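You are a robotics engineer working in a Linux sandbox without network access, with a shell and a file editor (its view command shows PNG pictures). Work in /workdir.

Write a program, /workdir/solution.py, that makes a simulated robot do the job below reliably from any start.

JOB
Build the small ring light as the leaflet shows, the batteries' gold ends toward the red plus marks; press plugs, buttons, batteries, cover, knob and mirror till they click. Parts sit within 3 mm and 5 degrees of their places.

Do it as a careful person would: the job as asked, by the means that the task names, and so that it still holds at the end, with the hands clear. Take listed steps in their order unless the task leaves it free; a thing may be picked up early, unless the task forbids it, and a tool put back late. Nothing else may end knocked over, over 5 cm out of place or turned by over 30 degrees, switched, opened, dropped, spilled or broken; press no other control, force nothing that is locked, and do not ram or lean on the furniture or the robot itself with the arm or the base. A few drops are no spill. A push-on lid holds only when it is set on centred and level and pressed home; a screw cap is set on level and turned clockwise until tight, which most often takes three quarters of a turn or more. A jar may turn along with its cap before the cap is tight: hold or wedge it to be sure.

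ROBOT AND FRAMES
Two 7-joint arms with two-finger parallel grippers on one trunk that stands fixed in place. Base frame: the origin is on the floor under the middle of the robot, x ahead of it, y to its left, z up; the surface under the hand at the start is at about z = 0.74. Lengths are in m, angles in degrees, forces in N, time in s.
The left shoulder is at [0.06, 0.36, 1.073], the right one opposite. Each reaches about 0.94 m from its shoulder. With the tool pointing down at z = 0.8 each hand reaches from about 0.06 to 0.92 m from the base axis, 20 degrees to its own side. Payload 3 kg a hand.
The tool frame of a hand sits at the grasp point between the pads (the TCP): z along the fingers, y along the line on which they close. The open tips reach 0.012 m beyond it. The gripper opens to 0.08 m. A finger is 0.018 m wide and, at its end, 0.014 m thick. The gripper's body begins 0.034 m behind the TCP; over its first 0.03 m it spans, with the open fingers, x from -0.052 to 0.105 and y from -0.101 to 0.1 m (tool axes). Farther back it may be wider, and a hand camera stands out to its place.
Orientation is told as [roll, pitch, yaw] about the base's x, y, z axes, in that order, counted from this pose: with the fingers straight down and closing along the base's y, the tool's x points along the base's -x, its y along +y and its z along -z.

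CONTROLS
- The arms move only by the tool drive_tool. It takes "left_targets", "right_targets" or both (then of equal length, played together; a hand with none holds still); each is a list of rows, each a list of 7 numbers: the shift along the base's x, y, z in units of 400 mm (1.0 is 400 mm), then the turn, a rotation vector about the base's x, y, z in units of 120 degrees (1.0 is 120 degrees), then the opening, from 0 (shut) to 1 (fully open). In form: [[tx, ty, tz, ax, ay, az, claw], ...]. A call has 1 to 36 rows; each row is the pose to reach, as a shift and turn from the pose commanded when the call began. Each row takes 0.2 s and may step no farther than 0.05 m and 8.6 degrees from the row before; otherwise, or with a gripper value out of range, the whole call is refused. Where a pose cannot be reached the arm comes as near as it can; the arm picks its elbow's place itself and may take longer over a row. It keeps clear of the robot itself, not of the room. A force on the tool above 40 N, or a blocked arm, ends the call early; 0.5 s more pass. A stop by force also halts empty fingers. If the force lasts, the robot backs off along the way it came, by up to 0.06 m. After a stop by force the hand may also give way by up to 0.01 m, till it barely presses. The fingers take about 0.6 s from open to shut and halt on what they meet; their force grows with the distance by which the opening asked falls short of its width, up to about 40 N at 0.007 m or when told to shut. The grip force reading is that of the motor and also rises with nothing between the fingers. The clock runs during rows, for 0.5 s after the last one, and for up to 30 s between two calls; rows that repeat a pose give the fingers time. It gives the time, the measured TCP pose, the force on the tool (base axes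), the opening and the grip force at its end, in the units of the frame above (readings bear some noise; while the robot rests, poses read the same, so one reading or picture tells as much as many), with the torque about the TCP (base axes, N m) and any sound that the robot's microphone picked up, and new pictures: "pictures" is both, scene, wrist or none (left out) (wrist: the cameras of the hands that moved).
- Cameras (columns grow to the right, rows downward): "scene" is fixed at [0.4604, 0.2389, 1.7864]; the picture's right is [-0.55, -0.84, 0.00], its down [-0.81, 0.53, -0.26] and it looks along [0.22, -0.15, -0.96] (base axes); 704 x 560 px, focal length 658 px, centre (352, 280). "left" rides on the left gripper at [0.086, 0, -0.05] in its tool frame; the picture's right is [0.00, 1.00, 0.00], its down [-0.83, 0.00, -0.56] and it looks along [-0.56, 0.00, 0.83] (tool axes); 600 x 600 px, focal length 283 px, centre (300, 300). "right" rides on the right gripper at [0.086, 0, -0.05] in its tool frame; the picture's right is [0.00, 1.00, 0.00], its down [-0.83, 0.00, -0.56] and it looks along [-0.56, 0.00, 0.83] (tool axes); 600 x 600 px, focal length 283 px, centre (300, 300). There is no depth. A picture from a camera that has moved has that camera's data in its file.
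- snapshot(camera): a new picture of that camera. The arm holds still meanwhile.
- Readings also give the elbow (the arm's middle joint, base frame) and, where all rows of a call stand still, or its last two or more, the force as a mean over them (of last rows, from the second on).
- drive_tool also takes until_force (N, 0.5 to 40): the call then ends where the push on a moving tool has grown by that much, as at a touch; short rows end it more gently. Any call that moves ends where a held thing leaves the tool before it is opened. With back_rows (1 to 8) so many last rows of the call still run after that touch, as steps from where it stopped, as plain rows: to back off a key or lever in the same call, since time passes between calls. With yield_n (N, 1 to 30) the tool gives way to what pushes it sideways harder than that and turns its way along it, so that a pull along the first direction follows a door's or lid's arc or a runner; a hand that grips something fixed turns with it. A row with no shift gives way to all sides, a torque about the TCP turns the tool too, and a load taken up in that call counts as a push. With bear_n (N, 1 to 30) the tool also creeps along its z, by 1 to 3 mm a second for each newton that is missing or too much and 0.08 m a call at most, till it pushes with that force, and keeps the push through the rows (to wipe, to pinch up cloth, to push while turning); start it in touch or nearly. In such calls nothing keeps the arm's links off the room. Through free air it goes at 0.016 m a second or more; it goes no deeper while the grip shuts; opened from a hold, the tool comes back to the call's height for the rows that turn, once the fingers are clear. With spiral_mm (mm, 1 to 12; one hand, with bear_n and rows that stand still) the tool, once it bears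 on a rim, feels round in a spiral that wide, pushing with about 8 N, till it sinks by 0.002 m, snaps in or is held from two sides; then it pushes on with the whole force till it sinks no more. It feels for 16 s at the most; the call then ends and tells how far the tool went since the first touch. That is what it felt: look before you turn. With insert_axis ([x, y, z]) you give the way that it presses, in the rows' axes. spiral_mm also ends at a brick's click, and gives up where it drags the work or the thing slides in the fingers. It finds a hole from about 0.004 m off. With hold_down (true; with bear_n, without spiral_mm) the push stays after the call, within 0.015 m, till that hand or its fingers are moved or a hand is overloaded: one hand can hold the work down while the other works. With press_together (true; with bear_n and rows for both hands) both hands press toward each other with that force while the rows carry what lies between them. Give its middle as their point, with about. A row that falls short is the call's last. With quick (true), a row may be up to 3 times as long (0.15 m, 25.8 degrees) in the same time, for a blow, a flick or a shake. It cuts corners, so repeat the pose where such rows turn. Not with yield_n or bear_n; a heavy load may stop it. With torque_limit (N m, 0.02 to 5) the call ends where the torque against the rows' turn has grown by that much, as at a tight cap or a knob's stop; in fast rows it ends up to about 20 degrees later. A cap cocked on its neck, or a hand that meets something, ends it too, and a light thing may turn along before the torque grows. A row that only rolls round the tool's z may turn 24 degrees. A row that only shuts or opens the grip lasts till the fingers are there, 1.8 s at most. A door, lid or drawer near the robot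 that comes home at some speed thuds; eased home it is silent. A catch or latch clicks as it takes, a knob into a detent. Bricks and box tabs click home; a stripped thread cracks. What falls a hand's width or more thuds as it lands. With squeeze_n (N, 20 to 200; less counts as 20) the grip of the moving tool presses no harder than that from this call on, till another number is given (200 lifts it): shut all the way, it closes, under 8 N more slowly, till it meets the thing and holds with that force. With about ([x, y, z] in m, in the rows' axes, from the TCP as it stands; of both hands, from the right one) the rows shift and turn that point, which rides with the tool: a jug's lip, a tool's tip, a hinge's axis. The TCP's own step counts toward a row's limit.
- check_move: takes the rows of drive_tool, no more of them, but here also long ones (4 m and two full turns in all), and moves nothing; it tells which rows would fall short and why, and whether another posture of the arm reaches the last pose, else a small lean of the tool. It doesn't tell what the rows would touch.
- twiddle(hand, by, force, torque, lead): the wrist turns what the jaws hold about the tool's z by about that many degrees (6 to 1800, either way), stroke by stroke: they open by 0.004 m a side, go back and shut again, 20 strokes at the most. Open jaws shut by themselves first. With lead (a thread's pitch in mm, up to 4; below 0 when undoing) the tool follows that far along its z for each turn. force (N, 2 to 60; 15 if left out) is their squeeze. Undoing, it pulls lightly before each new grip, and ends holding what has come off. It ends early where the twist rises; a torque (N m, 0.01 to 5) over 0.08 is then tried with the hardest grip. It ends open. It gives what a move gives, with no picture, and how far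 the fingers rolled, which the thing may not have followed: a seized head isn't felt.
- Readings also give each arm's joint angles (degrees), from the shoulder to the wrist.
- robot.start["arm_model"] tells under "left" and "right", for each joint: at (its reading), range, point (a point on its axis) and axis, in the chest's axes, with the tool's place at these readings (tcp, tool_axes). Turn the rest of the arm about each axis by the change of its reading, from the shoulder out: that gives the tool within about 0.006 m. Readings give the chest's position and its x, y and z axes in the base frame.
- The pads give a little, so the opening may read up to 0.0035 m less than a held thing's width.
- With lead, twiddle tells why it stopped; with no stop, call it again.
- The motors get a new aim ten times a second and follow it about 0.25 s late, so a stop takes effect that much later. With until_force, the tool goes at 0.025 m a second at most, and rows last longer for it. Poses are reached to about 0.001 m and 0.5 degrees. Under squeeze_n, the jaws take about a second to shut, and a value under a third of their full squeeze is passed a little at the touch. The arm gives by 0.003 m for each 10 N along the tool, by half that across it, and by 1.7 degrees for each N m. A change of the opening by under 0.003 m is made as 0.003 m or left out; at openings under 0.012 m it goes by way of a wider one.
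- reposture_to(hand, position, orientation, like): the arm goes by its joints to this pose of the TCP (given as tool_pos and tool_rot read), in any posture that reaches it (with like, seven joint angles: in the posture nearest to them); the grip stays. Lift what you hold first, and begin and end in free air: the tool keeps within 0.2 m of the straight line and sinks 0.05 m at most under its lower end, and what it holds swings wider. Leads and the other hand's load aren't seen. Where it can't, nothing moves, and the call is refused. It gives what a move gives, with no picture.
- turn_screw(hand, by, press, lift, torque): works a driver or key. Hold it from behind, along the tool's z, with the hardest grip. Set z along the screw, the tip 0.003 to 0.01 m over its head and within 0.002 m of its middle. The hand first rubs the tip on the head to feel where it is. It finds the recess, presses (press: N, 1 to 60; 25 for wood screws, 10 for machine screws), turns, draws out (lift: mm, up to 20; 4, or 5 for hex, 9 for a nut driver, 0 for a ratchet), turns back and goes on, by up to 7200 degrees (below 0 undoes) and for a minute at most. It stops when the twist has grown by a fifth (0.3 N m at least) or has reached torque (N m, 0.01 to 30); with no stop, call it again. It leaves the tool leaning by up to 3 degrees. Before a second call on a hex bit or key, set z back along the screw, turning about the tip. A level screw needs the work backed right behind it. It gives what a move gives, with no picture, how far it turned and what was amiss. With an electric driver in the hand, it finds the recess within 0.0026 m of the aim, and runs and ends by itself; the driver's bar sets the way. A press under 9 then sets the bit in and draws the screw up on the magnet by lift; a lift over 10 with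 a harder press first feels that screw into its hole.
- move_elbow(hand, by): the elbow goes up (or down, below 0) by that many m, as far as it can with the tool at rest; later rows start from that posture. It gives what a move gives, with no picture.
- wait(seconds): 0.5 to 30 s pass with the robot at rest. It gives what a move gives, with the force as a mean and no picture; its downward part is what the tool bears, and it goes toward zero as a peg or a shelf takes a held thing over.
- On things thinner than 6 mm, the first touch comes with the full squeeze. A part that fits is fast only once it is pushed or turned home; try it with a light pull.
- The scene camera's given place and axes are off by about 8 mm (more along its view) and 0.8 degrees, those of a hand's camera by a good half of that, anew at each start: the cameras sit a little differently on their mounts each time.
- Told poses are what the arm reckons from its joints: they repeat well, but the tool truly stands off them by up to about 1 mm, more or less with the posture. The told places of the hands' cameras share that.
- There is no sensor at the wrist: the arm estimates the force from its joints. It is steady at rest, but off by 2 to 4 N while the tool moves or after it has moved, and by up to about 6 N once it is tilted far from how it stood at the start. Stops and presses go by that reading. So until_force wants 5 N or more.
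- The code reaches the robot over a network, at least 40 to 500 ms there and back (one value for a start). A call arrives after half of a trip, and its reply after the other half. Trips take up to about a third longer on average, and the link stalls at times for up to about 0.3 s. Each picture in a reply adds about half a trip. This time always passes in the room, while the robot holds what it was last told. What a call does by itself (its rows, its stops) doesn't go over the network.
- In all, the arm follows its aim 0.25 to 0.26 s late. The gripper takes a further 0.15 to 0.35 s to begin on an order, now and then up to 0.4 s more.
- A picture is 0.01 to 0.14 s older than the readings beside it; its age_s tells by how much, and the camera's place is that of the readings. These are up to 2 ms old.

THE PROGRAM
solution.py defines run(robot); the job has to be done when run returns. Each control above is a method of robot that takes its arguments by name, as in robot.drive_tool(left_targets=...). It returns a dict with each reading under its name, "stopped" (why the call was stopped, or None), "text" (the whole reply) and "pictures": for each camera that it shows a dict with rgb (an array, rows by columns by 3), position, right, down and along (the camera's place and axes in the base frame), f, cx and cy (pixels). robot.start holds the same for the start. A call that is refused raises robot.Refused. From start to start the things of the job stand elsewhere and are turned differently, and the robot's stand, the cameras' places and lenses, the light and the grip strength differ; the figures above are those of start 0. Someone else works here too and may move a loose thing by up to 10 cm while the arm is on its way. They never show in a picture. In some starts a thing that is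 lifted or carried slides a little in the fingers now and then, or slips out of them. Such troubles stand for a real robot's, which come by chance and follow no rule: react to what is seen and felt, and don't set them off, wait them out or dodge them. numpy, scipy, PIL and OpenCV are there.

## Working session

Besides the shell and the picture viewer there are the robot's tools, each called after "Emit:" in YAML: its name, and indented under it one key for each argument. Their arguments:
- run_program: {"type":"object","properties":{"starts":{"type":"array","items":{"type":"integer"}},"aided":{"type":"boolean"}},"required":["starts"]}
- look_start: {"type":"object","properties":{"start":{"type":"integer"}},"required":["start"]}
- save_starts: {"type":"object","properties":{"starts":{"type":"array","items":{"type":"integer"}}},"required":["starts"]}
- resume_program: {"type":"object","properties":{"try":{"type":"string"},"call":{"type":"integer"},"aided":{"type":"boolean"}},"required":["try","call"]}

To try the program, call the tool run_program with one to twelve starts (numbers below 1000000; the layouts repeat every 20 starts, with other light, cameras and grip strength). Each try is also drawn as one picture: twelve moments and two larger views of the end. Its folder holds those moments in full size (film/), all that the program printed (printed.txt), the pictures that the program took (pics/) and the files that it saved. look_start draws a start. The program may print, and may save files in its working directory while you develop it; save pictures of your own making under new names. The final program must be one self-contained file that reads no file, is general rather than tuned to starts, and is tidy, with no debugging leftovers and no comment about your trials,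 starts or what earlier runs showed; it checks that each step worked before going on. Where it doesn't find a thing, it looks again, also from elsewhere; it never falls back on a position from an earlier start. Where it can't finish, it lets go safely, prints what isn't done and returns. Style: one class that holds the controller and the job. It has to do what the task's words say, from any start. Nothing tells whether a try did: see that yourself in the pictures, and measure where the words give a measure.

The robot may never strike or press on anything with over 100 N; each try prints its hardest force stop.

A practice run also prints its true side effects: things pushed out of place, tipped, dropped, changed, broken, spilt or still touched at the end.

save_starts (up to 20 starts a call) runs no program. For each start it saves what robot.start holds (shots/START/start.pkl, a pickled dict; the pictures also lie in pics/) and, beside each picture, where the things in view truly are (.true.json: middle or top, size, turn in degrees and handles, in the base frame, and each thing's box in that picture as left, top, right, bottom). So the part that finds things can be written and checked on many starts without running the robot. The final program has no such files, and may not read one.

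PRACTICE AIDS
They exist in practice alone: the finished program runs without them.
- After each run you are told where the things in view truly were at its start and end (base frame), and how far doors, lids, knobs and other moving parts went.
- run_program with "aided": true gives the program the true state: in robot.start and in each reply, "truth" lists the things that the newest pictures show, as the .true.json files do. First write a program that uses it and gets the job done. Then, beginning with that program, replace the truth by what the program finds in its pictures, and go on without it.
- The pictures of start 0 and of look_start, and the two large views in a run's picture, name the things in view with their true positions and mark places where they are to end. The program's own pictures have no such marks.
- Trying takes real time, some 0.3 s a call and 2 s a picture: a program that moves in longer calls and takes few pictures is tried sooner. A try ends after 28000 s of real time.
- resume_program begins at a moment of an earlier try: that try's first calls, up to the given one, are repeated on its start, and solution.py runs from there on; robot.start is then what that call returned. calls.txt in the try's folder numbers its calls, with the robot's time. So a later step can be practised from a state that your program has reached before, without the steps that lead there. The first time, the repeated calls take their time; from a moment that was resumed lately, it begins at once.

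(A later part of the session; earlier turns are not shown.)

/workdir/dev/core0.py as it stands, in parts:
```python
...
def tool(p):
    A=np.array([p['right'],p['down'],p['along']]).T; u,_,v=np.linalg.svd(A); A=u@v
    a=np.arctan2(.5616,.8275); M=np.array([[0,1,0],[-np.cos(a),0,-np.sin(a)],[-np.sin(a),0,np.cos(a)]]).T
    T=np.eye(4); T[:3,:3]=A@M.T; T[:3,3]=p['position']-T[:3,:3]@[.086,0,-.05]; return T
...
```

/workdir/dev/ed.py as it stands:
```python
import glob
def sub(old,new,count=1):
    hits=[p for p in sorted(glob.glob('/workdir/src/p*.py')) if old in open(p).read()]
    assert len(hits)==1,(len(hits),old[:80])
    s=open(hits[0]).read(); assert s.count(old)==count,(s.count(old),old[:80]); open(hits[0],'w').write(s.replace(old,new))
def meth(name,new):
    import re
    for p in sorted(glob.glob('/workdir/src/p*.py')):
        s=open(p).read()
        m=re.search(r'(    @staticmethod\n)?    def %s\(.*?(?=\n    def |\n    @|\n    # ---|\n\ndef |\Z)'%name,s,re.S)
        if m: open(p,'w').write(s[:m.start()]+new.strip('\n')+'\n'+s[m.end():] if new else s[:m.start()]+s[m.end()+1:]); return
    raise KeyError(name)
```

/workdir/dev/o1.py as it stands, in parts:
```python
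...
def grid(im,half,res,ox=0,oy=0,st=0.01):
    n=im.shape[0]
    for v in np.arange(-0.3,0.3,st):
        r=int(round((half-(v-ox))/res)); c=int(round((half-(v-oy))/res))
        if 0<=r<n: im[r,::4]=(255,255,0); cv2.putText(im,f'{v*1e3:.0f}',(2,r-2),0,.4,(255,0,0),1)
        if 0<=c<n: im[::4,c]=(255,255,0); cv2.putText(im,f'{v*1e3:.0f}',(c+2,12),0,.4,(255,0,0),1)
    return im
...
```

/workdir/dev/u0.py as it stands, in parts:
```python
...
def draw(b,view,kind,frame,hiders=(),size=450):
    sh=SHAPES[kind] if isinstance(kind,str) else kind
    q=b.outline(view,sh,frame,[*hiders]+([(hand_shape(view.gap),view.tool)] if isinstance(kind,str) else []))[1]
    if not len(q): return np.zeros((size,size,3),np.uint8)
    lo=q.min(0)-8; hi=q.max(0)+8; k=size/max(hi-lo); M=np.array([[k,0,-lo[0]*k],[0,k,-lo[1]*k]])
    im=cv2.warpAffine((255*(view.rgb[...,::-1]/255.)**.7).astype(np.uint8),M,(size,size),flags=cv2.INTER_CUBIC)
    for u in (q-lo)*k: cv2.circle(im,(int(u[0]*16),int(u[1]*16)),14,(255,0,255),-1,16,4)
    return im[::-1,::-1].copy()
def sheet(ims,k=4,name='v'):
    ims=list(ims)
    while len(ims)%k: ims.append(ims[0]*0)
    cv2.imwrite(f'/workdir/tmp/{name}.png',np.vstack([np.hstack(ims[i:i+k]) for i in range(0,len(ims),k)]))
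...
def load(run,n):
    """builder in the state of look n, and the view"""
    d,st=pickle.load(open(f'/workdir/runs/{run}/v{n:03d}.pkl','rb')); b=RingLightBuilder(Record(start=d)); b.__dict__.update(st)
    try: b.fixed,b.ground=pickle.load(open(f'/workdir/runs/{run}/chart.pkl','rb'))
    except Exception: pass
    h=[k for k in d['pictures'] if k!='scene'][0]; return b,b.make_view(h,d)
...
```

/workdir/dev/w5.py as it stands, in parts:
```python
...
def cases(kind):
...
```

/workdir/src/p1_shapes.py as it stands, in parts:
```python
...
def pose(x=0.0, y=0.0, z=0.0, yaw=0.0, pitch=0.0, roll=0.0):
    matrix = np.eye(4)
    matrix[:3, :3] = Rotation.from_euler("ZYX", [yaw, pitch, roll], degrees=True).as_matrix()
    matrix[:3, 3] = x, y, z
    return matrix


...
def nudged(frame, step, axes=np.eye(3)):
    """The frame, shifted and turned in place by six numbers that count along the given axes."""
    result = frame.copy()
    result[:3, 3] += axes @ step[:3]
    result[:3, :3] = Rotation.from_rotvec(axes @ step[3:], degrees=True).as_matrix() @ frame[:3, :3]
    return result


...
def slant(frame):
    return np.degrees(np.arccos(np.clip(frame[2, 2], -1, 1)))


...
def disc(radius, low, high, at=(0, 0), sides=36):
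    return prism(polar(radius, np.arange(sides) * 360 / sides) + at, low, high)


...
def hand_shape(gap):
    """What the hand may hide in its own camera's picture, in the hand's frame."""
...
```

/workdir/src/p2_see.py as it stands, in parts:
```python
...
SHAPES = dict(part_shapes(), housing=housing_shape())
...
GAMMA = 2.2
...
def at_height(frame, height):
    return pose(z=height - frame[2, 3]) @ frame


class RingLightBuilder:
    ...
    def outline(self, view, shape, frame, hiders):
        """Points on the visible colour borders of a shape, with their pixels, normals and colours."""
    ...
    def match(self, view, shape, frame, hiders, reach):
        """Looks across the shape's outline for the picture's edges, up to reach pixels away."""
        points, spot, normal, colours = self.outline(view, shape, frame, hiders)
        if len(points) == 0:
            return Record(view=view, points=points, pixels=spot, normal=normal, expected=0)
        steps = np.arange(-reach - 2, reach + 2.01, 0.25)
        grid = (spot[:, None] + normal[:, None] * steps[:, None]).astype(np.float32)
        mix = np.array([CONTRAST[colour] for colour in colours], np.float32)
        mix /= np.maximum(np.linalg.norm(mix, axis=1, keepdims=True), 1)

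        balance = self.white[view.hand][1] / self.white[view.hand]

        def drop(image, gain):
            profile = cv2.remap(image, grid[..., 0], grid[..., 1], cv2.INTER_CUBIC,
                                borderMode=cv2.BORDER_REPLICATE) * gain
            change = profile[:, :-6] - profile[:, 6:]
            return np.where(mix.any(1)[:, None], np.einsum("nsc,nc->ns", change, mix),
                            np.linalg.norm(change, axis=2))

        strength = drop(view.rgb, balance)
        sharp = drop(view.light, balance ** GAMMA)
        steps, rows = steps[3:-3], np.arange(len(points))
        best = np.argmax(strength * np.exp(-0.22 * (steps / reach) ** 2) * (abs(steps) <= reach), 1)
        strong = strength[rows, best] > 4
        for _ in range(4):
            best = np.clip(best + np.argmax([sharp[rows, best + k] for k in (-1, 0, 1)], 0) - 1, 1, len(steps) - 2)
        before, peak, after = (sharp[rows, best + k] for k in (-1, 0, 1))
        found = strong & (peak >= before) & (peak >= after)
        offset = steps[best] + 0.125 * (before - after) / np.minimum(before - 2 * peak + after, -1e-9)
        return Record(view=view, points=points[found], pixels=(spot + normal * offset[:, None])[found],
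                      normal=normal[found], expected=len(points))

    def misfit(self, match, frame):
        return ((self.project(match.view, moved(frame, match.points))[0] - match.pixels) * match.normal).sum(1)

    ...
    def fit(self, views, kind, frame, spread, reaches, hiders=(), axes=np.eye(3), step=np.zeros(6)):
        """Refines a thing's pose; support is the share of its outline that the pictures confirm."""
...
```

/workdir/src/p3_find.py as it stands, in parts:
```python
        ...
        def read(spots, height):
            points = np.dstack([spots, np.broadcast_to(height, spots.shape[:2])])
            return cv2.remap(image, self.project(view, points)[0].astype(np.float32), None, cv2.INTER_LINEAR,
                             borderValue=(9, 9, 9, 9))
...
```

```bash
cd /workdir/dev; python3 - <<'E'
from ed import *
meth('refit','''
    def refit(self, views, kind, frame, wide, narrow, starts=(np.zeros(6),), **options):
        """Fits a thing that may have shifted; where it clearly has not, its known pose keeps its weight."""
        best = self.fit(views, kind, frame, narrow, (5, 3, 2, 1.5), **options)
        for start in starts:
            if best.support > 0.82:
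                break
            rough = self.fit(views, kind, frame, wide, (9, 5, 3, 2), step=np.array(start, float), **options).step
            spread = np.where(abs(rough) > 2.5 * np.maximum(narrow, (0, 0, 0.6, 1, 1, 0.6)), wide, narrow)
            trial = self.fit(views, kind, frame, spread, (3, 2, 1.5), step=rough * (spread > 0.5), **options)
            if trial.support > best.support + 0.04:
                best = trial
        return best
''')
meth('track_held','''
    def track_held(self, view):
        """Measures how the part sits between the fingers."""
        held = self.held
        starts = [(x, 0, z, 0, pitch, 0) for x, z, pitch in
                  ((0, 0, 0), (0, -3, 0), (0, -6, 0), (0, 3, 0), (4, 0, 0), (-4, 0, 0), (0, 0, 7), (0, 0, -7))]
        seen = self.refit([view], held.seat.kind, view.tool @ np.linalg.inv(held.grip), (4, 0.6, 5, 1, 8, 4),
                          (1, 0.3, 0.3, 0.3, 0.5, 1), starts, axes=view.tool[:3, :3])
        if seen.support < 0.3:
            held.makeshift = True
        else:
            held.grip = np.linalg.inv(seen.pose) @ view.tool
''')
E
export OMP_NUM_THREADS=1 OPENBLAS_NUM_THREADS=1; time python3 w6.py held battery,diffuser,board,plug,button,knob,mirror,cover | cut -c1-150;  python3 w6.py track_housing housing | cut -c1-150
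```

```text
battery 13 med [ 0.05 -0.03  0.15  0.    0.09  0.07  0.81  0.65] mad [0.65 0.03 0.33 0.   0.11 0.19]
    2_start0 53 battery [ 0.18 -0.07  1.86  0.01  0.4   0.36] 0.78 was [ 0.47 -0.1   1.6   0.01  0.19  0.3 ] 0.6
    2_start0 54 battery [ 0.05  0.03  0.15 -0.01  2.05 -0.26] 0.72 was [ 0.12  0.02  0.07 -0.    1.89 -0.25] 0.61
    2_start0 55 battery [ 1.25 -0.    0.23  0.    0.18  0.07] 0.44 was [-0.1  -0.02  0.01  0.    3.38  0.18] 0.39
    2_start0 57 battery [ 0.5  -0.   -0.06 -0.    0.    0.15] 0.63 was [ 0.47 -0.03  0.05  0.    0.02  0.05] 0.51
    2_start3 59 battery [-3.23 -0.04  3.4   0.    0.02 -0.18] 0.93 was [-3.12 -0.05  3.34  0.    0.   -0.25] 0.93
    2_start7 54 battery [-0.38 -0.05  2.21  0.01  0.22  0.19] 0.83 was [-0.16 -0.03  1.99  0.    0.07  0.19] 0.64
    2_start7 58 battery [-0.84 -0.05  2.15  0.01  0.03  0.2 ] 0.81 was [-1.17 -0.07  2.34  0.01  0.1   0.25] 0.65
diffuser 25 med [0.15 0.01 0.08 0.03 0.1  0.04 0.89 0.79] mad [0.52 0.04 0.35 0.22 0.2  0.17]
    1_start11 52 diffuser [-0.2  -0.07 -2.73  0.06  0.3  -0.05] 0.89 was [-0.24  0.53 -2.95  0.03  0.4   0.03] 0.8
    2_start3 40 diffuser [-0.06  0.27 -5.12  0.37 -0.36  0.07] 0.96 was [-0.93  0.96 -0.14 -0.2  -0.58 -1.38] 0.61
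    2_start3 41 diffuser [ 0.94  0.06 -4.96  0.17 -0.19  1.13] 0.93 was [ 1.18  0.01 -1.94  0.19 -4.18  1.33] 0.55
    2_start3 42 diffuser [ 0.63 -0.09 -3.84  0.04  0.17 -0.22] 0.9 was [ 0.6  -0.21 -4.5   0.17  0.23  0.25] 0.87
    2_start6 44 diffuser [-1.51  0.01  0.08 -0.23  0.26 -0.79] 0.89 was [-1.48 -0.61 -0.29 -0.34  0.17 -0.97] 0.86
board 16 med [-0.14 -0.04 -0.15  0.11 -0.01 -0.01  0.66  0.67] mad [0.42 0.1  0.34 0.1  0.24 0.22]
    1_start11 16 board [-0.04 -0.03  0.14  0.18  0.15  0.13] 0.43 was [-0.1  -0.05  0.16  0.2   0.22  0.16] 0.45
    2_start0 18 board [-0.34  0.11 -0.1   0.34 -0.03 -0.62] 0.44 was [-0.32  0.11 -0.11  0.35 -0.03 -0.58] 0.45
    2_start0 27 board [-0.48  0.06  0.52  0.24 -0.02 -0.  ] 0.6 was [-0.51  0.07  0.54  0.3  -0.05  0.14] 0.6
    2_start3 18 board [-0.35 -0.07 -0.17  0.09  0.12 -0.13] 0.53 was [-0.31 -0.07 -0.19  0.11  0.11 -0.1 ] 0.52
    2_start6 18 board [-0.86  0.04 -0.67  0.04 -0.81  0.  ] 0.47 was [-0.66 -0.01 -0.5   0.09 -2.7   0.22] 0.52
    2_start6 21 board [ 0.03 -0.05  0.07  0.14  0.02  0.22] 0.57 was [ 0.04 -0.04  0.06  0.19 -0.06  0.35] 0.59
    2_start7 18 board [ 0.46 -0.13 -0.89  0.   -5.25  0.18] 0.87 was [ 0.4  -0.12 -0.87  0.03 -5.19  0.24] 0.88
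    2_start7 21 board [-0.72 -0.02 -1.66 -0.04  0.26  0.01] 0.72 was [-0.82 -0.04 -1.59 -0.01  0.26  0.02] 0.73
    2_start7 23 board [-0.21 -0.02 -0.2  -0.14  0.16 -0.2 ] 0.63 was [-0.2  -0.03 -0.19 -0.15  0.15 -0.22] 0.63
    2_start7 26 board [ 0.15 -0.1  -0.2   0.14  0.07  0.15] 0.56 was [ 0.12 -0.09 -0.17  0.18  0.07  0.26] 0.58
plug 16 med [-0.03 -0.04  0.01  0.01  0.04 -0.    0.88  0.88] mad [0.38 0.03 0.05 0.01 0.03 0.  ]
    1_start11 29 plug [-0.03 -0.06  1.3   0.01  0.05  0.  ] 0.79 was [-0.02 -0.07  1.3   0.01  0.03  0.  ] 0.79
button 13 med [-0.17 -0.01  0.11  0.   -0.16  0.    0.98  0.96] mad [0.65 0.03 0.1  0.   0.04 0.  ]
knob 11 med [ 0.13 -0.06  0.08  0.   -0.05  0.    0.98  0.98] mad [0.78 0.   0.11 0.   0.03 0.  ]
    2_start0 63 knob [ 0.13  0.05  0.13 -0.   -0.09  0.  ] 0.62 was [ 0.13  0.03  0.12 -0.01 -0.07  0.  ] 0.63
    2_start3 67 knob [ 0.65 -0.09  0.12  0.02 -0.02  0.  ] 0.53 was [ 0.66 -0.08  0.11  0.01 -0.01 -0.  ] 0.51
mirror 4 med [ 0.02 -0.01  0.01 -0.02  0.09  0.    0.92  0.93] mad [0.66 0.09 0.31 0.07 0.31 0.  ]
cover 3 med [-0.09  0.07  0.17  0.07  0.32 -0.03  0.94  0.94] mad [0.05 0.   0.05 0.06 0.04 0.01]
housing 110 med [-0.02  0.14 -0.07  0.   -0.    0.05  0.88  0.88] mad [0.51 0.49 0.42 0.   0.   0.27]
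    1_start11 22 board [-1.5  -0.81 -0.19 -0.    0.   -0.04] 0.81 was [-1.5  -0.81 -0.19 -0.    0.   -0.04] 0.81
    1_start11 29 plug [-1.61  1.51  0.11 -0.   -0.    0.33] 0.88 was [-1.61  1.53  0.1  -0.   -0.    0.34] 0.88
    2_start0 38 diffuser [-0.59 -1.4   0.09 -0.   -0.   -0.2 ] 0.93 was [-0.59 -1.41  0.09 -0.   -0.   -0.19] 0.93
    2_start3 41 diffuser [ 1.02 -1.87 -0.21 -0.   -0.    0.06] 0.91 was [ 1.02 -1.86 -0.21 -0.   -0.    0.08] 0.93
    2_start3 69 cover [-0.67 -1.33 -0.19  0.    0.   -0.47] 0.88 was [-0.63 -1.32 -0.2   0.    0.   -0.47] 0.88
    2_start6 24  [-0.54  1.65 -0.51  0.    0.    0.16] 0.87 was [-0.54  1.65 -0.5   0.    0.    0.16] 0.9
real	0m13.919s
user	0m23.005s
sys	0m0.874s
```

```bash
cd /workdir/dev; cat > w8.py <<'E'
exec(open('u0.py').read())
ims=[]
for run,n in (('012_start0',18),('012_start6',18),('012_start3',67),('012_start0',57)):
    b,v=load(run,n); b.track_held(v); F=v.tool@np.linalg.inv(b.held.grip); k=b.held.seat.kind
    im=draw(b,v,k,F,size=750)
    q=b.outline(v,SHAPES[k],F,[(hand_shape(v.gap),v.tool)])[1]; lo=q.min(0)-8; hi=q.max(0)+8; kk=750/max(hi-lo)
    m=b.match(v,SHAPES[k],F,[(hand_shape(v.gap),v.tool)],2.5); e=b.misfit(m,F)
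    for u,x in zip((m.pixels-lo)*kk,e): cv2.circle(im,(int(749-u[0]),int(749-u[1])),2,(0,255,0) if abs(x)<.9 else (0,0,255),-1)
    ims.append(im)
sheet(ims,2)
E
python3 w8.py
```

```text
(no output)
```

View /workdir/tmp/v.png

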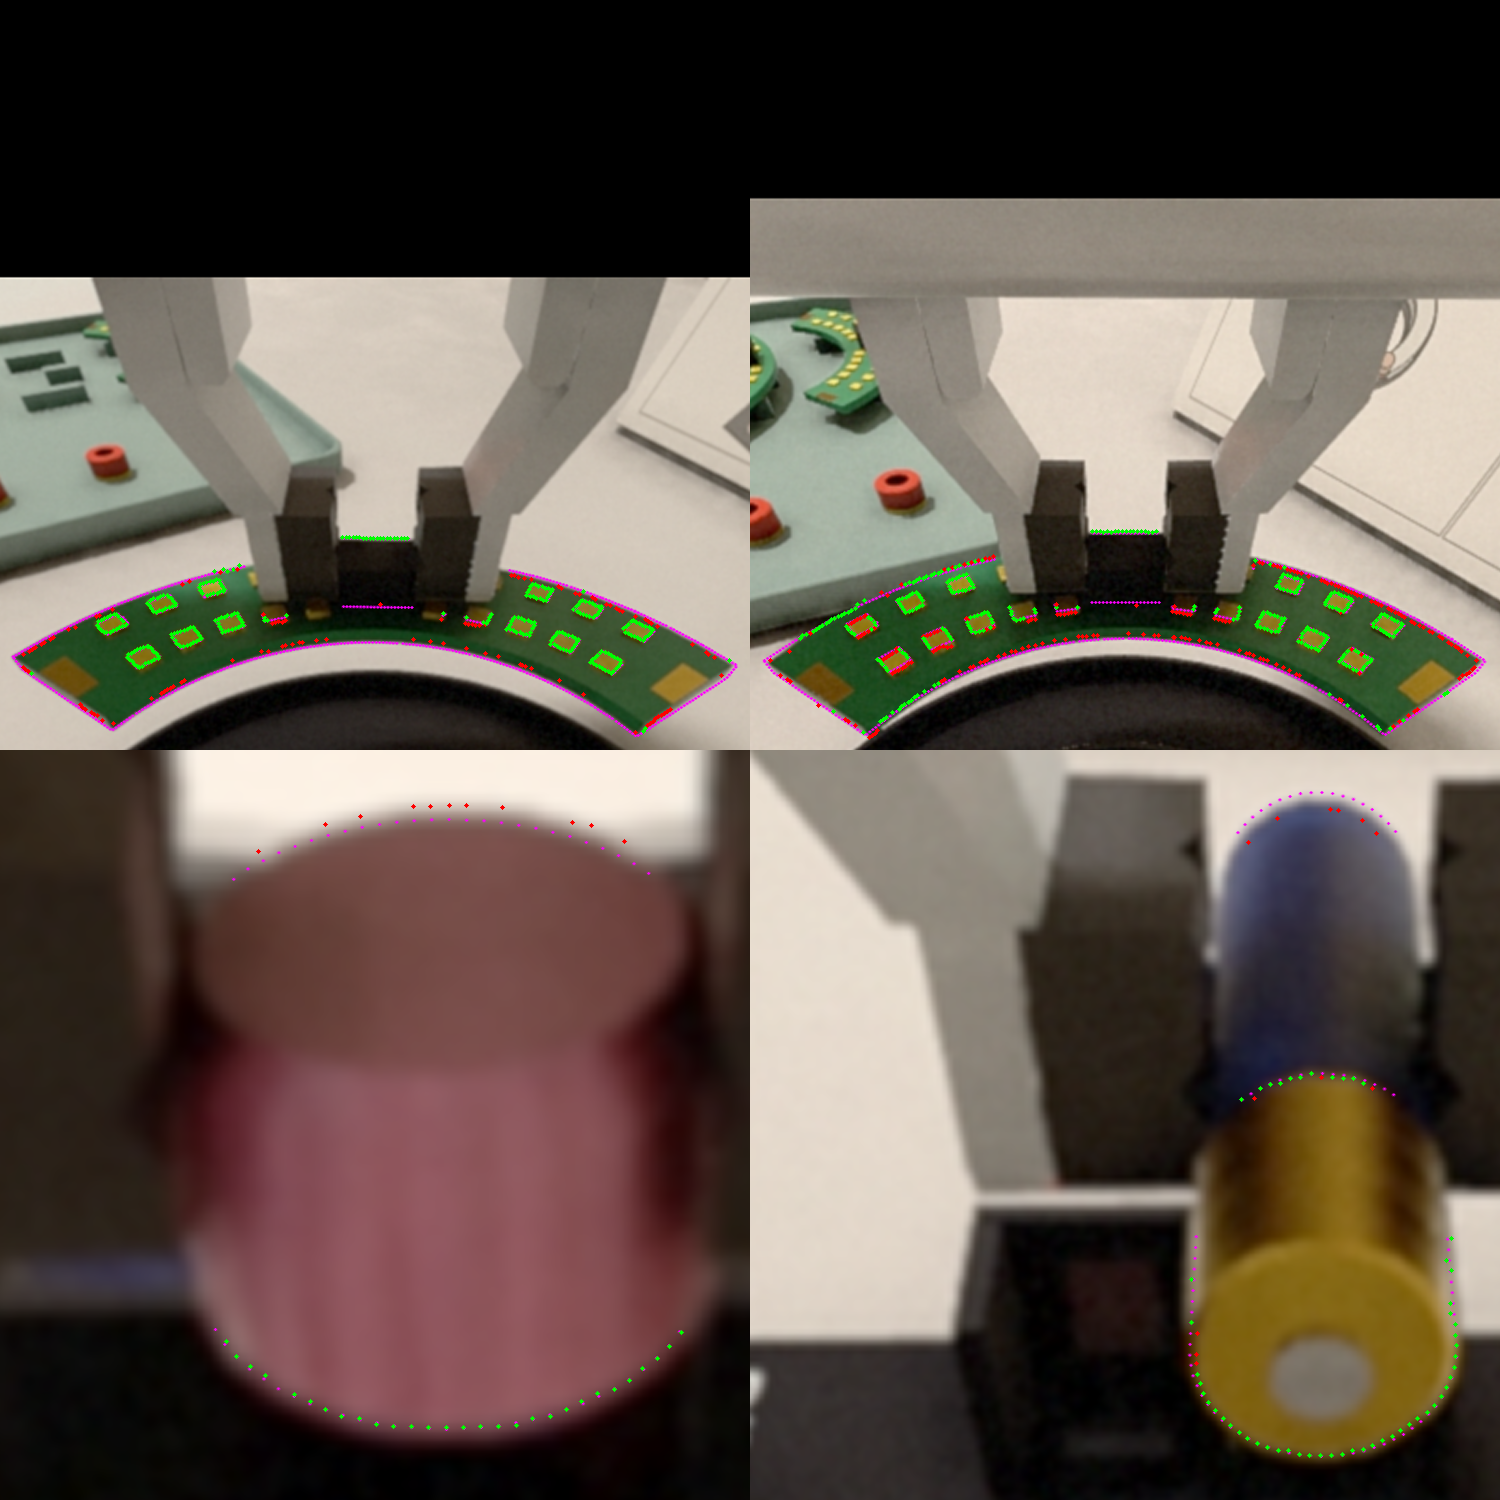

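```bash
cd /workdir/dev; cp ../src/p2_see.py ../tmp/p2_before_adaptive.py; python3 - <<'E'
from ed import *
sub('''        mix /= np.maximum(np.linalg.norm(mix, axis=1, keepdims=True), 1)

        balance = self.white[view.hand][1] / self.white[view.hand]

        def drop(image, gain):
            profile = cv2.remap(image, grid[..., 0], grid[..., 1], cv2.INTER_CUBIC,
                                borderMode=cv2.BORDER_REPLICATE) * gain
            change = profile[:, :-6] - profile[:, 6:]
            return np.where(mix.any(1)[:, None], np.einsum("nsc,nc->ns", change, mix),
                            np.linalg.norm(change, axis=2))

        strength = drop(view.rgb, balance)
        sharp = drop(view.light, balance ** GAMMA)
        steps, rows = steps[3:-3], np.arange(len(points))
        best = np.argmax(strength * np.exp(-0.22 * (steps / reach) ** 2) * (abs(steps) <= reach), 1)
        strong = strength[rows, best] > 4
        for _ in range(4):
''','''        mix /= np.maximum(np.linalg.norm(mix, axis=1, keepdims=True), 1)

        def drop(image):
            profile = cv2.remap(image, grid[..., 0], grid[..., 1], cv2.INTER_CUBIC, borderMode=cv2.BORDER_REPLICATE)
            return profile[:, :-6] - profile[:, 6:]

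        change, sharp = drop(view.rgb) * self.white[view.hand][1] / self.white[view.hand], drop(view.light)
        strength = np.where(mix.any(1)[:, None], np.einsum("nsc,nc->ns", change, mix), np.linalg.norm(change, axis=2))
        steps, rows = steps[3:-3], np.arange(len(points))
        best = np.argmax(strength * np.exp(-0.22 * (steps / reach) ** 2) * (abs(steps) <= reach), 1)
        strong = strength[rows, best] > 4
        sharp = np.einsum("nsc,nc->ns", sharp, sharp[rows, best])  # along the step in colour that is really there
        for _ in range(6):
''')
E
export OMP_NUM_THREADS=1 OPENBLAS_NUM_THREADS=1;  python3 w6.py held battery,diffuser,board,plug,button,knob,mirror,cover | grep med | cut -c1-150;  python3 w6.py track_housing housing | cut -c1-150 | grep med; python3 w6.py part battery,diffuser,board,plug,button,knob,mirror,cover | grep med | cut -c1-150
```

```text
battery 13 med [-0.03 -0.03  0.2   0.   -0.01  0.06  0.83  0.65] mad [0.75 0.04 0.59 0.01 0.18 0.35]
diffuser 25 med [0.15 0.01 0.08 0.03 0.1  0.03 0.88 0.79] mad [0.49 0.04 0.36 0.25 0.15 0.16]
board 16 med [-0.18 -0.06 -0.15  0.06 -0.15 -0.02  0.92  0.67] mad [0.37 0.06 0.48 0.1  0.2  0.2 ]
plug 16 med [ 0.04 -0.04 -0.01  0.01  0.06 -0.    0.97  0.88] mad [0.5  0.04 0.04 0.01 0.05 0.  ]
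button 13 med [-0.13  0.    0.11  0.   -0.13 -0.    0.98  0.96] mad [0.81 0.03 0.09 0.   0.07 0.  ]
knob 11 med [ 0.11 -0.06  0.05  0.01 -0.05 -0.    0.98  0.98] mad [0.79 0.02 0.14 0.01 0.05 0.  ]
mirror 4 med [-0.02  0.04 -0.17 -0.03  0.3   0.    0.78  0.93] mad [0.72 0.01 0.21 0.02 0.21 0.  ]
cover 3 med [-0.09  0.07  0.17  0.07  0.31 -0.04  0.94  0.94] mad [0.06 0.01 0.05 0.05 0.05 0.  ]
housing 110 med [-0.02  0.14 -0.07  0.   -0.    0.04  0.87  0.88] mad [0.51 0.49 0.42 0.   0.   0.28]
battery 11 med [ 0.11 -2.04 -0.22 -0.   -0.   -0.09  0.91  0.5 ] mad [0.55 1.74 0.05 0.   0.   0.72]
diffuser 36 med [-0.42 -0.03 -0.06 -0.    0.    0.08  0.93  0.88] mad [1.05 0.41 0.13 0.   0.   0.47]
board 16 med [-0.44 -0.08  0.09  0.   -0.    0.24  0.94  0.16] mad [0.55 0.44 0.16 0.   0.   0.4 ]
plug 16 med [-0.25  0.01 -0.03  0.    0.   -0.    0.87  0.89] mad [0.53 0.23 0.02 0.   0.   0.  ]
button 16 med [ 0.01  0.05  0.    0.   -0.   -0.    0.73  0.69] mad [0.15 0.37 0.03 0.   0.   0.  ]
knob 12 med [ 0.15  0.01 -0.    0.    0.    0.    0.95  0.9 ] mad [0.22 0.41 0.02 0.   0.   0.  ]
mirror 5 med [-0.01  0.51  0.01 -0.   -0.   -0.    0.83  0.87] mad [0.24 0.96 0.18 0.   0.   0.  ]
cover 4 med [-1.62  0.24 -0.02  0.    0.    0.29  0.97  0.96] mad [3.28 1.1  0.05 0.   0.   0.76]
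```

```bash
cd /workdir/dev; cat > w9.py <<'E'
exec(open('w5.py').read().split("if __name__")[0])
rod = lambda r,y0, y1: disc(r, y0, y1, (0, 7.2))[:, [0, 2, 1]]
M={'plug':(lambda r,lo,hi,h:[("red", disc(r, lo, hi)), ("hole", disc(h, hi-.1, hi))],[8.4,1.6,8.6,4.3]),
 'button':(lambda r,lo,a,b,c:[("tan", np.r_[disc(r, lo, a), disc(b, a, c)])],[10.85,0,8.7,9.85,9.7]),
 'knob':(lambda r,lo,a,b,c:[("pink", np.r_[disc(r, lo, a), disc(b, a, c)])],[10.5,0,12.2,9.9,13.2]),
 'mirror':(lambda r,lo,a,b,c,g,gz:[("tan", np.r_[disc(r, lo, a, sides=60), disc(b, a, c, sides=60)]),("glass", disc(g, gz-.1, gz, sides=60))],[24.9,0,9.2,24.3,9.9,23,9.6]),
 'battery':(lambda r,a,b,c:[("gold", rod(r,a,b)), ("blue", rod(r,b,c))],[7.2,-24.3,-9.3,24.3])}
kind=sys.argv[1]; mk,x=M[kind]; x=np.array(x,float); x0=x.copy(); D=[]
for run,n,fn,p,st,su in cases(kind):
    b,v=load(run,n)
    if fn=='track_held':
        if slant(b.held.grip)>.1 or abs(st[4])>1 or abs(st[2])>1: continue
        F=v.tool@np.linalg.inv(b.held.grip); D.append((b,v,fn,nudged(F,st*[1,0,0,0,0,1],v.tool[:3,:3]),v.tool[:3,:3],run,n))
    elif not any(d[5:]==(run,n) for d in D):
        part=min([q for q in b.loose if q.kind==kind],key=lambda q:np.linalg.norm((q.pose-v.tool)[:2,3]))
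        r=b.refit([v],kind,part.pose,(6,6,.2,0,0,6),(6,6,.2,0,0,6)); F=r.pose
        if r.support>.6: D.append((b,v,fn,at_height(F,part.pose[2,3]),F[:3,:3],run,n))
def one(a):
    i,x=a; SHAPES[kind]=mk(*x); b,v,fn,F,ax=D[i][:5]
    r=b.fit([v],kind,F,(1,.3,.3,.2,.4,1) if fn=='track_held' else (3,3,.2,0,0,3),(3,2,1.5),axes=ax)
    m=b.match(v,SHAPES[kind],r.pose,[(hand_shape(v.gap),v.tool)],2); e=b.misfit(m,r.pose)
    return (np.log1p((e/.5)**2).sum()+2*(m.expected-len(e)))/m.expected,r.support,*r.step
pool=Pool(2); H=np.array([d[2]=='track_held' for d in D])
def ev(x,show=False):
    R=np.array(pool.map(one,[(i,x) for i in range(len(D))])); c=R[:,0].mean()+((R[~H,4].mean()/.2)**2+(R[H,4].mean()/.2)**2)*.05+.03*((x-x0)**2).sum()
    if show: print(kind,len(D),np.round(x,2),round(c,3),'held',R[H].mean(0)[:5],'table',R[~H].mean(0)[:5],flush=True)
    return c
best=ev(x,1)
for h in (.3,.15,.15):
    for i in range(len(x)):
        for s in (1,-1):
            ok=False
            while True:
                y=x.copy(); y[i]+=s*h*(.5 if i==0 else 1); c=ev(y)
                if c<best-.002: x,best,ok=y,c,True
                else: break
            if ok: break
ev(x,1)
E
export OMP_NUM_THREADS=1 OPENBLAS_NUM_THREADS=1; for k in plug button knob mirror battery; do python3 w9.py $k; done
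```

```text
plug 31 [8.4 1.6 8.6 4.3] 0.534 held [ 0.45  0.96  0.02 -0.03  0.01] table [ 0.61  0.86 -0.   -0.   -0.  ]
plug 31 [8.18 1.45 8.75 4.3 ] 0.456 held [ 0.33  0.98 -0.07 -0.03 -0.01] table [ 0.57  0.86 -0.05  0.    0.01]
button 24 [10.85  0.    8.7   9.85  9.7 ] 0.55 held [0.42 0.92 0.05 0.   0.07] table [ 0.67  0.79  0.   -0.    0.  ]
button 24 [10.85 -0.3   8.1   9.85  9.7 ] 0.506 held [0.34 0.95 0.37 0.01 0.03] table [0.64 0.8  0.16 0.   0.  ]
knob 22 [10.5  0.  12.2  9.9 13.2] 0.423 held [ 0.4   0.93 -0.02 -0.05  0.05] table [ 0.44  0.94 -0.01 -0.01  0.  ]
knob 22 [10.65  0.   11.9   9.9  13.2 ] 0.403 held [ 0.39  0.95  0.13 -0.04  0.04] table [ 0.41  0.94  0.11 -0.01 -0.01]
mirror 8 [24.9  0.   9.2 24.3  9.9 23.   9.6] 0.775 held [ 0.74  0.8   0.04  0.01 -0.27] table [ 0.63  0.82 -0.   -0.   -0.03]
mirror 8 [24.68  0.45  9.8  24.3  10.2  22.7   9.6 ] 0.449 held [ 0.33  0.93 -0.66 -0.01 -0.12] table [ 0.48  0.89 -0.43  0.07  0.06]
battery 18 [  7.2 -24.3  -9.3  24.3] 0.621 held [ 0.61  0.87  0.01 -0.03 -0.06] table [ 0.61  0.89 -0.   -0.01 -0.05]
battery 18 [  7.05 -24.15  -9.3   24.6 ] 0.559 held [ 0.55  0.88 -0.14 -0.01  0.05] table [ 0.55  0.92 -0.03 -0.09 -0.02]
```

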